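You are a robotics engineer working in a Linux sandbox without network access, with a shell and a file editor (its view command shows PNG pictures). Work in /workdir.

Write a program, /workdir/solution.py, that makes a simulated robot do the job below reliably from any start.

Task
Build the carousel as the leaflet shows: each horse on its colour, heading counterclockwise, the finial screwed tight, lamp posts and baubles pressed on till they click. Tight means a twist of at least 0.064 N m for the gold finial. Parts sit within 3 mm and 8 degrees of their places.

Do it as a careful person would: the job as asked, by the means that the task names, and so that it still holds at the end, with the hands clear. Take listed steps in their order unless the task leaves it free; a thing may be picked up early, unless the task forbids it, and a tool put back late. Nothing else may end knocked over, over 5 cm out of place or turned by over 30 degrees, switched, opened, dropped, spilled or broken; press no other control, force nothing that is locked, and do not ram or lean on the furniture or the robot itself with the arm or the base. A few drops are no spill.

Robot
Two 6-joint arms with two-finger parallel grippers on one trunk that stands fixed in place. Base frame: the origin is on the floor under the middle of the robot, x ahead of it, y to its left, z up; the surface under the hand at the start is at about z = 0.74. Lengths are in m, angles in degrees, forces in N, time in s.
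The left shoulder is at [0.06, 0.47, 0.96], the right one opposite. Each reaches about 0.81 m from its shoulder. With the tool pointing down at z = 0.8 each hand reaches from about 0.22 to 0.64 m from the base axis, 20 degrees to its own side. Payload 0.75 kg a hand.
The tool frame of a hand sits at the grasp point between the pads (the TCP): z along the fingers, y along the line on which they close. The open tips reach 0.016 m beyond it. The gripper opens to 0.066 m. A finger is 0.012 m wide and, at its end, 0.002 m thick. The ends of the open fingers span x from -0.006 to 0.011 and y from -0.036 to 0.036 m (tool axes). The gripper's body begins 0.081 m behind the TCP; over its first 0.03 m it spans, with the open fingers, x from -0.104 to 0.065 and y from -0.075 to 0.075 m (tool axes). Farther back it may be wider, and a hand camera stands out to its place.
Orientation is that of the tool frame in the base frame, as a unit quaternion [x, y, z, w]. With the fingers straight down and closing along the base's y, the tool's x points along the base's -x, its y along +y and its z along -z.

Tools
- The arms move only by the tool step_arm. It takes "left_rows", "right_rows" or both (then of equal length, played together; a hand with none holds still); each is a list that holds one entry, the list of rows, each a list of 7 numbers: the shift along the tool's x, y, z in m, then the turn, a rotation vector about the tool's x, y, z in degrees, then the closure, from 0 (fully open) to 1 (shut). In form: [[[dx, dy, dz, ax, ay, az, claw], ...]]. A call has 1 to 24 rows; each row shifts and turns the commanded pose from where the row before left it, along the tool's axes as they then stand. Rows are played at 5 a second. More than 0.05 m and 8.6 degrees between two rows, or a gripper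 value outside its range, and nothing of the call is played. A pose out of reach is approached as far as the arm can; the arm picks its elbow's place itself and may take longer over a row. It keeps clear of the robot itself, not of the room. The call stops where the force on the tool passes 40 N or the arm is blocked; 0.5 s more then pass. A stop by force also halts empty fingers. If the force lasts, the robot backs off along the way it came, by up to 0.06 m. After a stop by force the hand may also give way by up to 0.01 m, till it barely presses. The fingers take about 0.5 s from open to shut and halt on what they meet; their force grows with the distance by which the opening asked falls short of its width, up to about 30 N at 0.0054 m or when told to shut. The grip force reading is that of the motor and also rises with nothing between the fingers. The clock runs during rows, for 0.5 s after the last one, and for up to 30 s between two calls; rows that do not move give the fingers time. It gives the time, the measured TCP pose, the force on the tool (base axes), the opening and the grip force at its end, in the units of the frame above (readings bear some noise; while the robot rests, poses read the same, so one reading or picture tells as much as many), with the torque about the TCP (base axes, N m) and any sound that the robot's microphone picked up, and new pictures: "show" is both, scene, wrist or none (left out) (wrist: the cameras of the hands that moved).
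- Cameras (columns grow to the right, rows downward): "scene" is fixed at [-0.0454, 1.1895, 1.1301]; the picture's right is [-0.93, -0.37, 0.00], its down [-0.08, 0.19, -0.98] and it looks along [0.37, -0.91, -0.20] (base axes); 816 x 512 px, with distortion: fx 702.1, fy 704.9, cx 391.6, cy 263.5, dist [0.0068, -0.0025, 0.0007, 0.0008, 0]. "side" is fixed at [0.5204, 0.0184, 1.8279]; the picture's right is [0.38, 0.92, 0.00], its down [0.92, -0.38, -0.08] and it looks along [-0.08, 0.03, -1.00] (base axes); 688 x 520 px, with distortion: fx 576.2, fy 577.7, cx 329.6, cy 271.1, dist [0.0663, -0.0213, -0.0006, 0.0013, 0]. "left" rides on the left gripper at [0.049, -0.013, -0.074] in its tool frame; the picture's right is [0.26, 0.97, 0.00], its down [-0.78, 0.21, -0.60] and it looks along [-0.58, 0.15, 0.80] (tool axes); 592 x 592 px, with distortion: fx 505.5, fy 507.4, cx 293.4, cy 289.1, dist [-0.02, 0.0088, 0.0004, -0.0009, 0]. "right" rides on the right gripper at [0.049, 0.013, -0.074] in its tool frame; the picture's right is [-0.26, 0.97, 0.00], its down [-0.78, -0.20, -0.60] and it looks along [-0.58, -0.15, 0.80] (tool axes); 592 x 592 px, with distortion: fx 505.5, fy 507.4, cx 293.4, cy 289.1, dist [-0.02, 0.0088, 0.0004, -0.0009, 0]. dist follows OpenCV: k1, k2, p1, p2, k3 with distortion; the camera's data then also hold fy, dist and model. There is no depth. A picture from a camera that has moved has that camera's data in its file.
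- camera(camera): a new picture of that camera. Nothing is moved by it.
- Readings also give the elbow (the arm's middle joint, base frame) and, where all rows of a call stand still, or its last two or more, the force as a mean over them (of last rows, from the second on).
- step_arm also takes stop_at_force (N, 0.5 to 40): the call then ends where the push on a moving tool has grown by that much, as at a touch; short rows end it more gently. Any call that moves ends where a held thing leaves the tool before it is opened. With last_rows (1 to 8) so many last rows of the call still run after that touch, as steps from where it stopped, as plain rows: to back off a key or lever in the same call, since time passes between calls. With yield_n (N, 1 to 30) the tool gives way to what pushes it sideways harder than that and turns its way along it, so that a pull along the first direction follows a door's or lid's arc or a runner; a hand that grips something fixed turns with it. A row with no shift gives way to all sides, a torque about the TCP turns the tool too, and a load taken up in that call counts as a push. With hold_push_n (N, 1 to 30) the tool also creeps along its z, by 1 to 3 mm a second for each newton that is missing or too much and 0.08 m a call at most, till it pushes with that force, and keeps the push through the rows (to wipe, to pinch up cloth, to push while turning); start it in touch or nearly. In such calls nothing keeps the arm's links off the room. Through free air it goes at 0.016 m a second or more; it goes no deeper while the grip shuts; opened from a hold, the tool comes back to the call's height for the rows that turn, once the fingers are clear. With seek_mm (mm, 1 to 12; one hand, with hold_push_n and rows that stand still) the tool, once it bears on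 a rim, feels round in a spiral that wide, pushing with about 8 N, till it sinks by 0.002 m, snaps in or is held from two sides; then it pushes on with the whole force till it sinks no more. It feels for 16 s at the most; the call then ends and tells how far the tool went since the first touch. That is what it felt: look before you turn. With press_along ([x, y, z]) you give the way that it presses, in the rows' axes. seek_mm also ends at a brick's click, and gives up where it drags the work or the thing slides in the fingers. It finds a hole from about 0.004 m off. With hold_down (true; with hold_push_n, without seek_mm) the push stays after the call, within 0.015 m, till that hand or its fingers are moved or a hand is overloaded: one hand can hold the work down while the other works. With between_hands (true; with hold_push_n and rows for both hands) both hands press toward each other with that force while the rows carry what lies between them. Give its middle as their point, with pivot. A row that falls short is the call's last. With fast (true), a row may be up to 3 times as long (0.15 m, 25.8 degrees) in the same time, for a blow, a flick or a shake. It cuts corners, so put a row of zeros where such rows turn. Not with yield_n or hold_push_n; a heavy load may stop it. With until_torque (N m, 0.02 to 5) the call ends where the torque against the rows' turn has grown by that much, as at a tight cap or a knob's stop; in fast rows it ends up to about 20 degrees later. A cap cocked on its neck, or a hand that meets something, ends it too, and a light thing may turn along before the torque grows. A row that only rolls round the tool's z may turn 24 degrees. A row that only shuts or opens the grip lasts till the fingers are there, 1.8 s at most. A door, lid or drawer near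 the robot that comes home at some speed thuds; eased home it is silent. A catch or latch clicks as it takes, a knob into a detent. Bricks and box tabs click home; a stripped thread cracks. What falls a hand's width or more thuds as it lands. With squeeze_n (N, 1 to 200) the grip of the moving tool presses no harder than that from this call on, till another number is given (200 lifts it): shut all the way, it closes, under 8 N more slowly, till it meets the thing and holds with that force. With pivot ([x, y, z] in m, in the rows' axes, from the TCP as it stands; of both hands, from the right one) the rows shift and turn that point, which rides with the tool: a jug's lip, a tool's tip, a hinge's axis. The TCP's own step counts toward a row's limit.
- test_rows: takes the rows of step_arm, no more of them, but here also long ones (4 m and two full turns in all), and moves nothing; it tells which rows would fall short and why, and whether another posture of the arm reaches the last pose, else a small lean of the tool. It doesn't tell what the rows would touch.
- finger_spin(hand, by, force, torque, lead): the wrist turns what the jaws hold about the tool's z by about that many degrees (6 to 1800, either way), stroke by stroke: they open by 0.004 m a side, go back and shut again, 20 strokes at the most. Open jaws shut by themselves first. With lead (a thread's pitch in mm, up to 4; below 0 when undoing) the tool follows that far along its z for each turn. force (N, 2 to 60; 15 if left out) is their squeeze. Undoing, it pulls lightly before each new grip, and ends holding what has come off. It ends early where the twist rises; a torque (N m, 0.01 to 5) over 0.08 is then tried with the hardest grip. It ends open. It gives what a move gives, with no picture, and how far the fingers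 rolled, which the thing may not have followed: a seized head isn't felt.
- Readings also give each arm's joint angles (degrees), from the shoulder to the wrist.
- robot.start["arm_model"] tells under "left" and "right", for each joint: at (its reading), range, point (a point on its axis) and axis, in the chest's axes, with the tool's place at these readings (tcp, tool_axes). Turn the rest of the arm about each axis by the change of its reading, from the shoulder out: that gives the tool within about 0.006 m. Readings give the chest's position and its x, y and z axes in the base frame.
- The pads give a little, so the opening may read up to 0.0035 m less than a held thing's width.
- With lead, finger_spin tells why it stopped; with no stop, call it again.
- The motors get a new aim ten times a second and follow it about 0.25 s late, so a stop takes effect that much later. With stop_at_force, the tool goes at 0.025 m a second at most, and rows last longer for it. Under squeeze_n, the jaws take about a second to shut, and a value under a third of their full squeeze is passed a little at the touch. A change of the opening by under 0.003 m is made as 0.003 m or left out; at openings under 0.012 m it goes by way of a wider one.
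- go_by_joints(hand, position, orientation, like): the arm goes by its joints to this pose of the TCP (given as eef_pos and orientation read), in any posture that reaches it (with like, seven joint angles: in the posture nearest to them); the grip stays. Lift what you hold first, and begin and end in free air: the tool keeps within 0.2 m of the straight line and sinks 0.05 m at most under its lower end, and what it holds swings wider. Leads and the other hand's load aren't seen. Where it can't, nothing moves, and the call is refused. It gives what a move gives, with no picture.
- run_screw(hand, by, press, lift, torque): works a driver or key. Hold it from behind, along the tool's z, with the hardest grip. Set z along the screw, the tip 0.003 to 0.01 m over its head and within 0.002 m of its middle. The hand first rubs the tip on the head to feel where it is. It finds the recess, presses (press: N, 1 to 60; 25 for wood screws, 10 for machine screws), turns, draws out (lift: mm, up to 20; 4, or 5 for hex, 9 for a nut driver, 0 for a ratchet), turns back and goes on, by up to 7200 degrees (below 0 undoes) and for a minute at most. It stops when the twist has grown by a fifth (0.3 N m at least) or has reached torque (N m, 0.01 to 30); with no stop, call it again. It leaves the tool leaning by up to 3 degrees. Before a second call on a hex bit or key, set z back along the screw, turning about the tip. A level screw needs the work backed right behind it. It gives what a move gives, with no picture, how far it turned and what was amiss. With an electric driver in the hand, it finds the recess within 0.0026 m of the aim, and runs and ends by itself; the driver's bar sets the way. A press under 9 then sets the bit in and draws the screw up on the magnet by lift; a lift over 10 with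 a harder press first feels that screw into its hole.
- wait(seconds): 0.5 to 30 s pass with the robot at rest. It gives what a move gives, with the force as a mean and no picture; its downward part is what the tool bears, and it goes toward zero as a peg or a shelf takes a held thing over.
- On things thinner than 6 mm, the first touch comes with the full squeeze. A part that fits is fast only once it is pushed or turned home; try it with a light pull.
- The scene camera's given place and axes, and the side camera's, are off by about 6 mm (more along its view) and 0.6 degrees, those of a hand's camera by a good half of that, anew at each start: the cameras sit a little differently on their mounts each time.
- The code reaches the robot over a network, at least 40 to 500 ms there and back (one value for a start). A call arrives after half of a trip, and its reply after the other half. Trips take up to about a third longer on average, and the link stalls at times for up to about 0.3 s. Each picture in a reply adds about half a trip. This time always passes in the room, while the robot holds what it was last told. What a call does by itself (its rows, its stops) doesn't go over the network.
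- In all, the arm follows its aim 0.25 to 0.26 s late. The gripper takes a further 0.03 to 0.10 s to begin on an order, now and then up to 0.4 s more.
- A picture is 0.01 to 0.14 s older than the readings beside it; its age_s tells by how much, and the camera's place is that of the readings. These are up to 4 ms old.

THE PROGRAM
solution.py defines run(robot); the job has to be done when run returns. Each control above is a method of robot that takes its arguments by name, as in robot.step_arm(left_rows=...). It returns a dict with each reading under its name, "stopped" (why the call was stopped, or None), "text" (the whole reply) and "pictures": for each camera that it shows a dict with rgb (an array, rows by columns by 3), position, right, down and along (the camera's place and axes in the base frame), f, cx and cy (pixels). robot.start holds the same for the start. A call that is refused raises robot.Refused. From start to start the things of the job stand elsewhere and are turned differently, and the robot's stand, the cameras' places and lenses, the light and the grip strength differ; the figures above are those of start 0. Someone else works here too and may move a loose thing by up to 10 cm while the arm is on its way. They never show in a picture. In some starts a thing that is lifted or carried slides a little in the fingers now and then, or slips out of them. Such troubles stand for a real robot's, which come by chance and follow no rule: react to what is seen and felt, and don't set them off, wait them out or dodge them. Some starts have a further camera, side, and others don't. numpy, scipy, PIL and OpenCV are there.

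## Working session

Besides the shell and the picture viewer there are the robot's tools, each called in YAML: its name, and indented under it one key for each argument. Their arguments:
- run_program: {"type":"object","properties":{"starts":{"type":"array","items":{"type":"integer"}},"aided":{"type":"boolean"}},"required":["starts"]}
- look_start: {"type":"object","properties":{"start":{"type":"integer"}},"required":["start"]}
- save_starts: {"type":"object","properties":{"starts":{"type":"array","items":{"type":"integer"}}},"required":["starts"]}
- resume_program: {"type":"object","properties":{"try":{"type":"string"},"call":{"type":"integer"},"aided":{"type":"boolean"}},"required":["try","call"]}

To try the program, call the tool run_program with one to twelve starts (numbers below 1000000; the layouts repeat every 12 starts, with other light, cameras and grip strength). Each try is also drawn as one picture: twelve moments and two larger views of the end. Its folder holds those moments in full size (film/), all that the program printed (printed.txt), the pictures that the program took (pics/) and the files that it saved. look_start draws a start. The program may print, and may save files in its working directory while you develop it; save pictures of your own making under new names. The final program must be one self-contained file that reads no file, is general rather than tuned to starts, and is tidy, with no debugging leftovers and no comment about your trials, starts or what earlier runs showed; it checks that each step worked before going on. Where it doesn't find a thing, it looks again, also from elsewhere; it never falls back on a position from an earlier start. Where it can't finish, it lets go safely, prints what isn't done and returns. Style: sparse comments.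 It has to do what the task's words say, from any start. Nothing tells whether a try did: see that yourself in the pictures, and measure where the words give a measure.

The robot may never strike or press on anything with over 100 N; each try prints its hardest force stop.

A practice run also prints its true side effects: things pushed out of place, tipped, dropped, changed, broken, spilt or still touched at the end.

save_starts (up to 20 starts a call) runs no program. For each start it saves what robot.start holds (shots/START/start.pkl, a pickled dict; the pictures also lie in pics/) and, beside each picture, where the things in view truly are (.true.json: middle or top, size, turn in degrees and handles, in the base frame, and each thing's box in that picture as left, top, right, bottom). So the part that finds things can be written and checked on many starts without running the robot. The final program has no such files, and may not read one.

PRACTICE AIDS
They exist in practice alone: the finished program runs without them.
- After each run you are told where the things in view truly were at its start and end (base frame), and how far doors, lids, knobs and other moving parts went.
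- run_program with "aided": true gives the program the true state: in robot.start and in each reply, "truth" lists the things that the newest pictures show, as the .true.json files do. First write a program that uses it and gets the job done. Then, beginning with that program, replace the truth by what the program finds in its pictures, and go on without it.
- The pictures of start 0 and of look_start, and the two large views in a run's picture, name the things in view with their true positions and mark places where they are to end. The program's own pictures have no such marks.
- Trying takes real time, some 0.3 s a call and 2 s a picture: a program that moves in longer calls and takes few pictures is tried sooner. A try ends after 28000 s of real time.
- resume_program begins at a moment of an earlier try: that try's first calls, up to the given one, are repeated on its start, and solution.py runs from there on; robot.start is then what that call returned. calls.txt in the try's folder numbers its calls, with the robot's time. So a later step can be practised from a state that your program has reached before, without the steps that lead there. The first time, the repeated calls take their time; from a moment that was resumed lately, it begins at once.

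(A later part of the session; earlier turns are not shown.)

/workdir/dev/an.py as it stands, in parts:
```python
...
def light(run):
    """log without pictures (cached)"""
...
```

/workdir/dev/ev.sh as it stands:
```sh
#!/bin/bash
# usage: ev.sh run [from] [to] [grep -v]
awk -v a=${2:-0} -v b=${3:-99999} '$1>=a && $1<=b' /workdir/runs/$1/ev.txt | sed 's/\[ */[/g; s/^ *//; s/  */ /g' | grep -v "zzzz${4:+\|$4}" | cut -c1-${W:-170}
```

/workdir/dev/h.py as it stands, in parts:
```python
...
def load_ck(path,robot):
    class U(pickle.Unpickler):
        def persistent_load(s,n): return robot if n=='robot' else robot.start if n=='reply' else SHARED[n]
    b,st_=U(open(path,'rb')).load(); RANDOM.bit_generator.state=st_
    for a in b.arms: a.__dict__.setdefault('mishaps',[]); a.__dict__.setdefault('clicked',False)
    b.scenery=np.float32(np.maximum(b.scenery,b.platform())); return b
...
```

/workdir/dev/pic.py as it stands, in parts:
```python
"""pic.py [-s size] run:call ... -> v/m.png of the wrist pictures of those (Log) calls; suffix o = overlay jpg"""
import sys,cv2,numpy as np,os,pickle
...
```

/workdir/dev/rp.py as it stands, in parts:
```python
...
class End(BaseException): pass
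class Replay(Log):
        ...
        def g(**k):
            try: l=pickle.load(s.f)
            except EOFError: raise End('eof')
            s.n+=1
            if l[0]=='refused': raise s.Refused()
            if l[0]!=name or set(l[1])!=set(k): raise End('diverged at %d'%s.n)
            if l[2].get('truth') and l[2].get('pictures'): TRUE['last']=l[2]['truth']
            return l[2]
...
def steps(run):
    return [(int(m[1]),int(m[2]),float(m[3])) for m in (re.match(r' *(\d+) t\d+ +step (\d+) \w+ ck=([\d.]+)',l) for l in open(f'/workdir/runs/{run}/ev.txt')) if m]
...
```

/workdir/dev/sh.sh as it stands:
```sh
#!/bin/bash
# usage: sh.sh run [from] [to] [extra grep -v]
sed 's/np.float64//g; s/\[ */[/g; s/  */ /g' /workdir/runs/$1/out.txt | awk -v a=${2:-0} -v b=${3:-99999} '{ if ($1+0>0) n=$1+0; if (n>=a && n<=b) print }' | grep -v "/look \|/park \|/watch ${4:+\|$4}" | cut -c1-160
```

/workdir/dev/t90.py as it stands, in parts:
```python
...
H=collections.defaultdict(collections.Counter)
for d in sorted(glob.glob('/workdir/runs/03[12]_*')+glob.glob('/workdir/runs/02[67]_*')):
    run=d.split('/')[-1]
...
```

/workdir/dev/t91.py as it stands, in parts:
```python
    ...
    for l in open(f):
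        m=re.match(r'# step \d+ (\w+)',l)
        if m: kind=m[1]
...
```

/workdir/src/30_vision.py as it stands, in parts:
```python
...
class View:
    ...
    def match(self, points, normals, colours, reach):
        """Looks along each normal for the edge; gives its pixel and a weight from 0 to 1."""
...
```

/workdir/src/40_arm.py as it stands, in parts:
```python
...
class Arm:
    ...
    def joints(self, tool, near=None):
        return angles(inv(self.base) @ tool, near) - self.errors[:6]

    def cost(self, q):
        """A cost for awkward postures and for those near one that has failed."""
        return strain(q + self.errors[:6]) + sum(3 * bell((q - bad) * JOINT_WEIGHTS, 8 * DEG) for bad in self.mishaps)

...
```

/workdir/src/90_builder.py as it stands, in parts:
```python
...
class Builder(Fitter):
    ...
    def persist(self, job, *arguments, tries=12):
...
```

View /workdir/v/m.png

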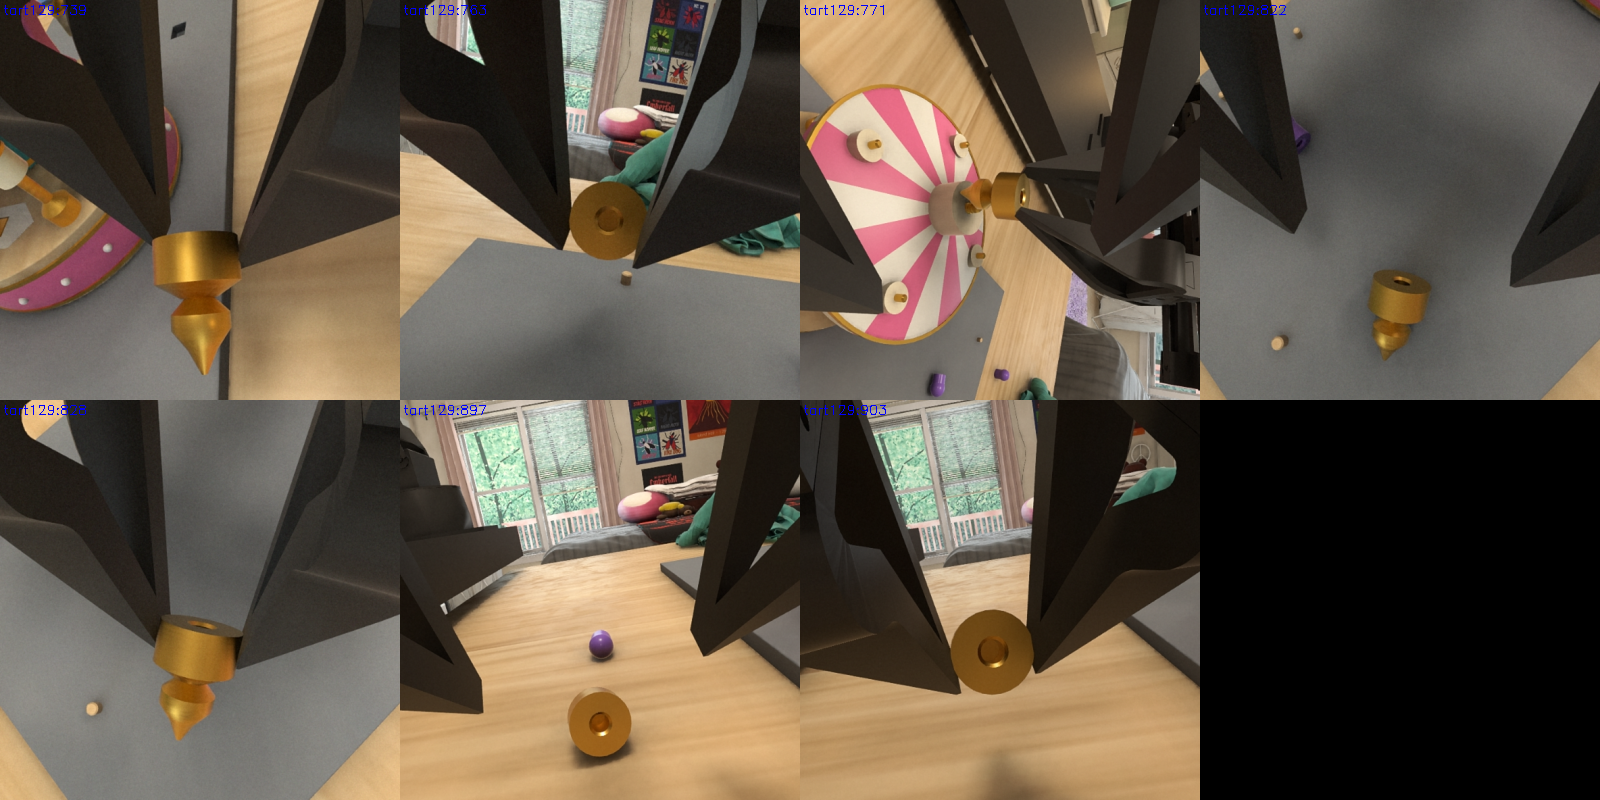

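```bash
cd /workdir/dev; grep -A3 "^700 " ../runs/033_start143/out.txt | cut -c1-200; bash sh.sh 033_start143 696 699 refine | cut -c1-120; python3 - <<'E'
from an import *
L=light('033_start143')
for n in range(690,775):
    r=L[n][2]
    if r and r.get('pictures'):
        print(n,[(t['name'].split()[0][:3],np.round((np.array(t['centre'])-(.525,-.1,.79))*1000).astype(int).tolist(),t['tilt'],t['yaw']) for t in r['truth'] if any(w in t['name'] for w in('finial','upper','canopy'))])
for n in (699,711,712): print(L[n][2]['text'][:260].replace('\n',' '), L[n][2].get('heard'))
E
python3 pic.py -s 400 -c 4 033_start143:700o,721o
```

```text
700 t1501 look/n3 r op66.0 g0 F[-12.  -4.  -2.] tool [ 62.6 -43.1 205.1]
    refine measure/best_fit canopy q0.71 [ 1.1 -0.  79.8] tilt [-0.1 -0.2] change [-0.7 -0.2 -0. ] [ 0.3 -0.1  0.1] [0]
    refine measure/best_fit canopy q0.71 [ 1.1 -0.  79.8] tilt [-0.1 -0.2] change [-0.7 -0.2 -0. ] [ 0.3 -0.2  6.1] [0]
    refine measure/best_fit canopy q0.71 [ 1.1 -0.  79.8] tilt [-0.1 -0.2] change [-0.7 -0.2 -0. ] [ 0.4 -0.1 -5.9] [0]
696 t1492 land/n3 l op22.1 g33 F[-11. 10. 0.] part [0.7 -0.4 137.9] tilt [-0.1 0.1]
697 t1495 land/n3 l op22.1 g33 F[-12. 10. 1.] part [3.1 1.1 137.9] tilt [-0. 0.4]
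698 t1497 land/n3 l op22.1 g32 F[-12. 10. 0.] part [1.1 1.6 138.2] tilt [0.1 -0.1]
699 t1500 land/n3 l op22.1 g33 F[-11. 11. 1.] part [0.9 0.2 132.3] tilt [0.1 0.1]
# peck -> True (-0.9,-0.1,0.5)
692 [('upp', [1, 1, 82], 0, 90.0), ('str', [2, 0, 103], 0, -87.0), ('gol', [2, 0, 164], 0, 71.0)]
695 [('upp', [1, 1, 82], 0, 90.0), ('str', [2, 0, 103], 0, -87.0), ('gol', [2, 0, 164], 0, 71.0)]
700 [('upp', [1, 1, 82], 0, 90.0), ('str', [1, 0, 103], 0, -88.0), ('gol', [0, 0, 151], 1, 71.0)]
703 [('upp', [1, 1, 82], 0, 90.0), ('str', [1, 0, 103], 0, -88.0), ('gol', [0, 0, 165], 1, 71.0)]
706 [('upp', [1, 1, 82], 0, 90.0), ('str', [1, 0, 103], 0, -88.0), ('gol', [0, 0, 165], 1, 71.0)]
718 [('upp', [0, 7, 92], 5, 94.0), ('str', [0, 6, 113], 5, -84.0), ('gol', [3, 2, 160], 5, 72.0)]
721 [('upp', [0, 7, 92], 5, 94.0), ('str', [0, 5, 113], 5, -84.0), ('gol', [3, 2, 160], 5, 72.0)]
733 [('upp', [6, 2, 92], 3, 108.0), ('str', [4, 3, 113], 3, -70.0), ('gol', [3, 3, 159], 3, 73.0)]
736 [('upp', [6, 2, 92], 3, 108.0), ('str', [4, 3, 113], 3, -70.0), ('gol', [3, 3, 159], 3, 73.0)]
749 [('upp', [0, 8, 92], 6, 118.0), ('str', [1, 6, 113], 6, -60.0), ('gol', [4, 1, 159], 6, 73.0)]
752 [('upp', [1, 8, 92], 6, 118.0), ('str', [1, 6, 113], 6, -60.0), ('gol', [4, 2, 159], 6, 73.0)]
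764 [('upp', [-4, 11, 92], 11, 131.0), ('str', [-2, 8, 113], 11, -48.0), ('gol', [4, 1, 159], 11, 72.0)]
767 [('upp', [-4, 11, 92], 11, 131.0), ('str', [-2, 8, 113], 11, -48.0), ('gol', [4, 1, 159], 11, 72.0)]
time_s: 1500.0 left_eef_pos: [0.529, -0.0906, 0.9445] left_orientation: [0.491, 0.737, -0.24, 0.398] left_contact_force: [-11.1, 11.0, 0.6] left_moment: [-0.05, -0.05, 0.11] left_opening: 0.0221 left_grip_force: 32.7 left_joint angles: [46.0, 52.9, 0.0, 43.8,  None
time_s: 1527.4 left_eef_pos: [0.5295, -0.0892, 0.9431] left_orientation: [0.488, 0.737, -0.24, 0.401] left_contact_force: [-5.9, 3.9, 0.5] left_moment: [0.0, 0.0, 0.07] left_opening: 0.0221 left_grip_force: 32.7 left_joint angles: [45.9, 52.6, 0.0, 44.9, 29.7, None
time_s: 1530.1 left_eef_pos: [0.5328, -0.0887, 0.9527] left_orientation: [0.485, 0.735, -0.242, 0.409] left_contact_force: [-1.6, 0.6, 4.9] left_moment: [0.1, 0.04, 0.01] left_opening: 0.0221 left_grip_force: 33.3 left_joint angles: [45.6, 52.3, 0.0, 44.2, 30. None
```

View /workdir/v/m.png

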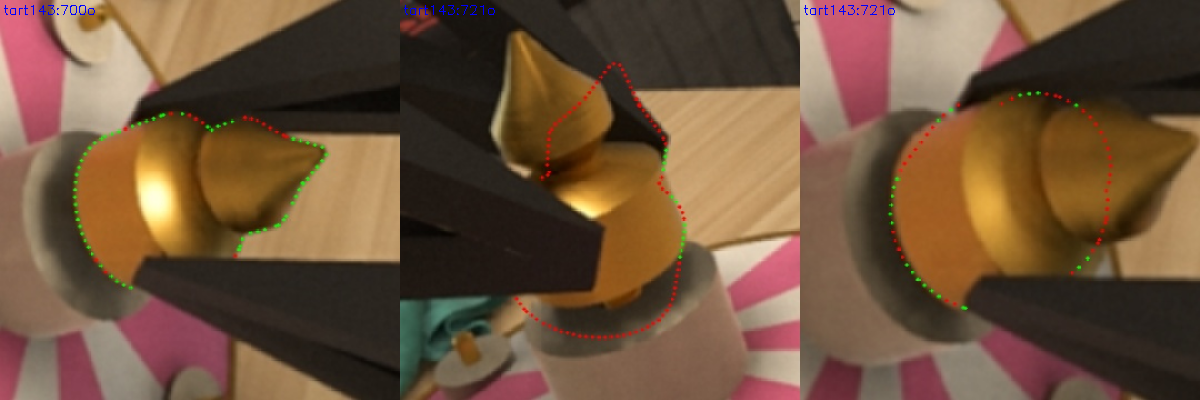

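```bash
cd /workdir/dev; cat > t96.py <<'E'
from rp import *
for d in sorted(glob.glob('/workdir/runs/03[123]_*')+glob.glob('/workdir/runs/02[67]_*')):
    run=d.split('/')[-1]; kind=None; out=[]; L=None
    for l in open(d+'/out.txt'):
        m=re.match(r'# step \d+ (\w+)',l)
        if m: kind=m[1]
        if kind!='finial': continue
        m=re.match(r' *(\d+) t\d+ (land|sink|peck)/n3 (.) op([\d.]+) g(\d+) F\[(.*?)\] part \[(.*?)\]',l)
        if m:
            p=np.array(m[7].split(),float)
            if 125<p[2]<136.3 and abs(p[0])<8:
                s=''
                if m[2]=='land':
                    L=L or light(run); c=L[int(m[1])]; side='left' if m[3]=='l' else 'right'
                    R=Rotation.from_quat(c[2][side+'_orientation']).as_matrix(); rows=np.array(c[1][side+'_rows'][0])
                    s='r%+.0f '%(R@rows[:4,3:6].sum(0))[2] if not out or out[-1][0] in'TF' else ''
                out.append(s+m[2][0].replace('l','')+'%.1f'%(p[2]-130))
        if l.startswith('# peck ->'): out.append(l.split()[3][0])
        if l.startswith('# inspect'): out.append('I'+l.split(',')[2].split(')')[0])
    if out: print(run[:3],run[9:],' '.join(out))
E
python3 t96.py
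```

```text
026 13 r-4 0.5 T s-1.2 I0.2
026 14 r+4 1.4 T s1.2 I0.1
026 16 r+3 1.8 T s1.7 I0.1
026 18 r-3 1.3 T s1.4 I-0.1
026 19 r+2 2.2 T s2.2 I0.1
026 20 r-4 1.3 T r-4 1.8 T s1.7 I0.1
026 21 r+4 1.7 T s1.6 I-0.0
027 25 r-4 1.1 T s1.4 I0.0
027 26 r+4 0.7 T s3.0 I0.0
027 28 r-3 2.2 T s2.5 I0.0 I-6.0
027 30 r+4 6.2 1.4 T s1.3 I0.1 I-6.1
027 31 r+2 2.1 T s2.2 I-0.0
027 32 r+4 2.0 T s1.8 I0.1
027 33 r+4 1.7 T s2.0 I0.1
027 34 r+4 1.2 T s0.9 I0.1
027 35 r-3 3.2 p2.1 T s1.9 I0.1
031 109 r-4 1.4 T s1.5 s1.4 I0.1
031 110 r+4 6.2 1.3 T s1.7 s1.5 I0.1
031 111 r+4 1.6 T s1.7 s1.6 I0.0
031 112 r-4 2.5 T s2.3 s2.3 I0.0
031 113 r+4 1.3 T s1.4 s1.7 I-0.0
031 114 r+4 1.8 T s1.8 s1.7 I0.2
031 115 r-4 1.5 T s1.6 s1.6 I0.2
031 116 r-4 1.1 T s1.2 s1.4 I0.1
031 117 r+4 6.2 2.1 T s2.2 s2.1 I0.1
031 118 r-3 2.7 p2.6 T s2.4 s2.4 I0.1
031 119 r+4 1.5 T s1.5 s1.3 I0.0
032 120 r-4 1.0 T s1.1 s1.0 I0.1
032 121 r+4 0.8 T s0.8 s0.7 I0.0
032 123 r-4 0.6 T s0.8 s1.6 I0.1
032 124 r+5 1.4 T s1.2 s1.2 I0.1
032 125 r+4 1.7 T s1.6 s1.6 I0.1
032 126 r+4 5.8 3.1 p3.1 1.7 T s1.9 s1.5 I0.1
032 127 r+4 1.2 T s1.3 s1.2 I0.0
032 128 r+4 6.0 2.1 T s2.2 s2.2 I0.2
032 129 F F F r-4 1.3 T s1.6 s1.5 I0.1
032 130 r-3 6.0 2.1 T s2.1 s2.0 I0.0
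032 131 r-4 1.0 T s1.0 s1.0 I0.1
033 132 r+2 1.3 T s1.2 s1.2 I0.0
033 133 r+4 1.7 T s1.6 s1.3 I0.1
033 134 r+4 1.9 T s2.0 s1.7 I0.2
033 135 r-4 1.5 T s1.4 s1.4 I0.3
033 137 r+4 1.6 T s1.5 s1.5 I0.0
033 138 r+3 1.5 T s1.7 s1.6 I0.0
033 139 r+2 1.9 T s1.9 s1.9 I0.1
033 140 r+4 1.9 T s2.0 s1.8 I0.1
033 141 r+4 0.7 T s0.9 s0.7 I-0.0
033 142 r+4 2.1 T s2.0 s1.9 I0.1
033 143 r+4 2.3 T r+4 3.8 3.9 F F F F
```

```bash
cd /workdir/dev; W=170 bash ev.sh 033_start136 455 490; bash sh.sh 033_start136 478 500 refine | cut -c1-140 | grep -v "^#\|^Tro"; cat > t97.py <<'E'
from rp import *
run='033_start136'; n,i,t=[s for s in steps(run) if s[1]==5][0]
r=Replay(run,n); b=load_ck('/workdir/runs/%s/ck_%06.1f.pkl'%(run,t),r)
f=Arm.land
def g(s,tool,**k):
    if s.robot.n>485: print(s.robot.n,'q',np.round(s.q/DEG),'to',np.round(s.joints(tool,s.q)/DEG),'run',np.round(s.run/DEG,1),'bias',np.round(s.bias/DEG,1),'cost',s.cost(s.joints(tool,s.q)),np.round(s.errors[:6]/DEG,1))
    if s.robot.n>503: raise End()
    return f(s,tool,**k)
Arm.land=g
try: b.persist(b.step,*STEPS[5])
except End as e: print(e)
L=light(run); print(L[490][1]); print(L[490][2]['text'][-500:])
E
SRC=src_bak14 python3 t97.py
```

```text
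458 t907 peck -> True (-1.0,-0.8,3.4)
461 t910 sink -> True (0.4,0.7,-1.3)
470 t926 view_of -> purpleH
470 t926 inspect -> (-0.1,-0.4,0.1) [0.1 0.1 -0.2] [true-(0.1,-0.6,-0.1) tilt0 yaw89 vs tilt0 yaw89]
470 t926 step 5 whiteH ck=925.5 cpu85 wall1356 mem344
470 t926 grasp whiteH (5.2,-225.3,-0.7) r az 119 lean 40 roll 0 camover op15
475 t939 sight -> (5.3,-225.3,-0.1) [true-(-0.3,0.1,-0.8) tilt0 yaw-90 vs tilt0 yaw-89]
489 t968 line_up -> az 25 lean 35 roll 1 camover [true-(0.1,-0.4,0.4) tilt5 yaw177 vs tilt4 yaw177]
490 t972 TROUBLE the right hand falls short @ step set_in enter peck poise confirm
490 t972 recover 
478 t946 land/n3 r op15.6 g0 F[14. 4. -5.] tool [8.1 -232.2 47.3]
479 t948 grasp/n3 r op2.8 g26 F[12. 2. 0.] tool [8.1 -232.2 47.3]
480 t949 lift/n3 r op2.8 g26 F[0. 0. -4.] part [5.3 -226.2 -5.5] tilt [-0.6 -0.1]
REFUSED go_by_joints it found no way there; nothing moved
482 t952 cross/n3 r op2.8 g26 F[-10. -4. -2.] part [63.9 -69.6 106.3] tilt [-26.3 -42.6]
483 t955 cross/n3 r op2.8 g26 F[-8. -4. -7.] part [-5.2 36.2 180.7] tilt [20.7 -47.3]
484 t958 cross/n3 r op2.8 g27 F[6. 9. 5.] part [0.9 51. 53.2] tilt [3.3 3.2]
485 t960 line_up/n3 r op2.8 g26 F[6. 9. 5.] part [2.2 51.3 49.3] tilt [3.2 3.2]
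486 t963 cross/n3 l op66.0 g0 F[-6. 4. 2.] tool [-77.6 132.7 70.8]
487 t964 look/n3 l op66.0 g0 F[-7. 4. 3.] tool [-77.3 132.7 70.8]
488 t968 cross/n3 l op66.0 g0 F[-12. 3. 3.] tool [74.2 129.4 76.8]
489 t968 look/n3 l op66.0 g0 F[-11. 3. 2.] tool [74.3 129.4 76.8]
490 t972 land/n3 r op2.8 g26 F[3. 4. 1.] part [6.7 55.6 46.4] tilt [3.2 1.7]
491 t973 lift/n3 l op66.0 g0 F[14. -5. -4.] tool [75.4 129.2 100.5]
492 t975 lift/n3 r op2.8 g26 F[-1. 0. -5.] part [-5.8 52.2 67.4] tilt [3.9 2.6]
493 t978 cross/n3 l op66.0 g0 F[6. -1. 2.] tool [-188.3 466.8 261.8]
494 t979 cross/n3 r op2.8 g26 F[0. -1. -5.] part [-83.1 -29.6 91.9] tilt [30.2 1.8]
REFUSED go_by_joints it found no way there; nothing moved
REFUSED go_by_joints it found no way there; nothing moved
497 t982 cross/n3 r op2.8 g26 F[9. 7. 6.] part [-96.6 8.8 98.6] tilt [31.1 -32.5]
498 t984 cross/n3 r op2.8 g26 F[10. 7. 5.] part [-75.6 8.3 75.6] tilt [6.7 -44.9]
499 t987 cross/n3 r op2.8 g26 F[9. 7. 5.] part [-111.3 -136.6 45. ] tilt [5.3 23.7]
500 t988 look/n3 r op2.8 g26 F[8. 8. 5.] part [-111.3 -136.6 45. ] tilt [5.3 23.7]
489 q [  52.   61.   21.  -15.   65. -150.] to [  52.   51.   50.  -19.   40. -143.] run [ 1.   2.7 -3.9 -3.   3.7  3.2] bias [0. 0. 0. 0. 0. 0.] cost 0.00837760167720716 [ 0.2  0.2 -0.  -1.8  2.  -2.9]
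Trouble: the right hand falls short.
500 q [ 36.  62.  21.  30. 119.  97.] to [ 29.  27. 105.  49.  59.  66.] run [ 0.5  2.2 -2.4 -2.7  1.6  1.6] bias [0. 0. 0. 0. 0. 0.] cost 1.639831860089474e-18 [ 0.2  0.2 -0.  -1.8  2.  -2.9]
Trouble: the right arm cannot follow that path.
503 q [ 33.  62.  21.  36. 119.  98.] to [ 29.  26. 105.  49.  59.  65.] run [ 0.5  2.2 -2.4 -2.8  1.6  1.6] bias [0. 0. 0. 0. 0. 0.] cost 1.1504349121727696e-18 [ 0.2  0.2 -0.  -1.8  2.  -2.9]
Trouble: the right arm cannot follow that path.
506 q [ 33.  62.  21.  36. 119.  98.] to [ 29.  27. 105.  49.  59.  65.] run [ 0.5  2.2 -2.4 -2.7  1.6  1.6] bias [0. 0. 0. 0. 0. 0.] cost 1.549852642299249e-18 [ 0.2  0.2 -0.  -1.8  2.  -2.9]

{'right_rows': [[[0.0324, -0.0088, -0.0213, -2.32, -4.14, 0.06, 1.0], [0.0044, -0.0002, -0.0028, 1.52, 0.47, -0.66, 1.0], [-0.0069, 0.0063, 0.0126, 2.68, 3.2, -0.39, 1.0], [-0.0199, 0.0105, 0.0022, 3.09, 2.96, 0.02, 1.0], [0.0, 0.0, -0.0, -0.0, 0.0, -0.0, 1.0], [-0.0145, -0.0048, 0.015, -1.36, -1.76, -0.05, 1.0], [-0.0029, -0.0014, 0.0043, -1.19, -0.58, 0.12, 1.0], [-0.0058, -0.0023, 0.0081, -2.56, -0.94, 0.36, 1.0], [0.0, 0.0, -0.0, 0.0, 0.0, -0.0, 1.0]]]}
ow: [0.3308, 0.38, 1.0691]
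right_eef_pos: [0.5316, 0.0574, 0.9341]
right_orientation: [0.921, 0.216, 0.303, -0.116]
right_contact_force: [2.9, 4.2, 1.1]
right_moment: [-0.09, 0.05, -0.11]
right_opening: 0.0028
right_grip_force: 26.3
right_joint angles: [51.1, 70.7, 0.0, 2.2, -10.9, 70.8, -155.1]
right_elbow: [0.2499, -0.234, 1.0029]
right joints allow a turn about the tool's z of: [310.0, -30.0]
chest position: [0.0001, 0.0, 0.9599]
chest axes: [[1.0, 0.0, 0.0], [0.0, 1.0, 0.0], [0.0, 0.0, 1.0]]
```

```bash
cd /workdir/dev; python3 - <<'E'
from an import *
L=light('033_start136')
for n in list(range(479,486))+list(range(490,506)):
    c=L[n]
    if c[0]=='refused': print(n,'refused',np.round(c[1]['like']));continue
    if c[1].get('hand')=='left' or 'left_rows' in c[1]: continue
    t=c[2]['text']; extra=[l[:200] for l in t.split('\n') if not re.match(r'(left|right|chest|time_s)',l)]
    print(n,c[0][:4],c[2]['time_s'],np.round(c[1].get('like',[])),c[2]['right_joint angles'],np.round(c[1].get('position',[]),3),c[2]['right_eef_pos'],extra)
E
```

```text
479 step 947.6 [] [12.7, 49.6, 0.0, 63.5, 40.4, 79.9, 64.9] [] [0.5356, -0.2321, 0.8401] []
480 step 948.9 [] [12.6, 46.2, 0.0, 62.0, 39.9, 83.8, 68.1] [] [0.5352, -0.2328, 0.8791] []
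481 refused [ 34.  40.   0.  38.  27.  68. -98.]
482 go_b 951.9 [ 24.  42.   0.  50.  33.  76. -15.] [23.9, 43.4, 0.0, 50.4, 32.9, 76.2, -14.8] [ 0.56 -0.14  0.97] [0.5531, -0.1365, 0.9522] []
483 go_b 955.0 [ 34.  41.   0.  38.  27.  68. -98.] [34.4, 61.9, 0.0, 1.2, 24.2, 88.8, -89.0] [ 0.54 -0.04  1.06] [0.5471, -0.0373, 1.0239] []
484 go_b 958.2 [  52.   47.    0.   49.  -18.   44. -145.] [52.5, 69.8, 0.0, 2.2, -13.9, 74.0, -152.2] [0.51 0.05 0.95] [0.521, 0.0554, 0.9395] []
485 step 959.7 [] [52.5, 70.2, 0.0, 2.2, -14.0, 73.6, -152.2] [] [0.5221, 0.0557, 0.9356] []
490 step 972.0 [] [51.1, 70.7, 0.0, 2.2, -10.9, 70.8, -155.1] [] [0.5316, 0.0574, 0.9341] []
492 step 974.6 [] [51.8, 68.4, 0.0, 2.1, -10.9, 74.3, -155.6] [] [0.5202, 0.0556, 0.955] []
494 go_b 979.3 [  45.   46.    0.   33.    4.   84. -145.] [45.2, 64.0, 0.0, 2.1, 3.2, 100.7, -144.2] [ 0.48 -0.03  1.  ] [0.4858, -0.0259, 0.9658] []
495 refused [ 30.  21.   0. 106.  50.  59.  66.]
496 refused [ 37.  37.   0.  63.  27.  75. -39.]
497 go_b 982.0 [ 41.  44.   0.  42.  15.  83. -92.] [41.4, 65.4, 0.0, 2.1, 14.6, 106.1, -88.2] [ 0.47 -0.04  0.96] [0.4737, -0.0402, 0.9525] []
498 go_b 983.8 [ 37.  37.   0.  63.  27.  75. -39.] [38.0, 68.8, 0.0, 2.1, 25.6, 112.4, -29.2] [ 0.44 -0.07  0.93] [0.4581, -0.0582, 0.9291] []
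499 go_b 986.6 [ 30.  21.   0. 106.  50.  59.  66.] [36.3, 71.4, 0.0, 2.1, 32.8, 126.7, 102.8] [ 0.36 -0.15  0.88] [0.4236, -0.0955, 0.921] []
500 step 987.7 [] [36.3, 71.4, 0.0, 2.1, 32.8, 126.7, 102.8] [] [0.4236, -0.0955, 0.921] []
501 step 989.2 [] [34.3, 71.5, 0.0, 2.1, 38.7, 126.6, 104.6] [] [0.4268, -0.0984, 0.9302] []
502 go_b 990.5 [ 29.  21.   0. 104.  47.  62.  69.] [33.4, 71.5, 0.0, 2.1, 39.8, 126.6, 104.7] [ 0.36 -0.15  0.89] [0.4308, -0.1029, 0.9319] []
503 step 991.6 [] [33.4, 71.5, 0.0, 2.1, 39.8, 126.6, 104.7] [] [0.4308, -0.1029, 0.9319] []
504 step 993.1 [] [33.4, 71.5, 0.0, 2.1, 39.8, 126.6, 104.7] [] [0.4308, -0.1029, 0.9319] []
505 go_b 994.4 [ 29.  21.   0. 104.  48.  61.  68.] [33.4, 71.5, 0.0, 2.1, 39.8, 126.6, 104.7] [ 0.36 -0.15  0.89] [0.4308, -0.1029, 0.9319] []
```

```bash
cd /workdir; ls; wc -l src/*
```

```text
__pycache__
build.py
dev
mont.py
pics
runs
shots
solution.py
solution_030.py
src
src_bak10
src_bak11
src_bak12
src_bak13
src_bak14
src_bak5
src_bak7
src_bak8
src_bak9
start0
v
   111 src/10_core.py
   185 src/20_shapes.py
   253 src/30_vision.py
   291 src/40_arm.py
   186 src/50_room.py
    40 src/60_deck.py
   232 src/62_parts.py
   187 src/64_grips.py
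   102 src/66_raking.py
   244 src/70_bench.py
   175 src/80_hands.py
   261 src/85_fitting.py
   216 src/90_builder.py
  2483 total
```

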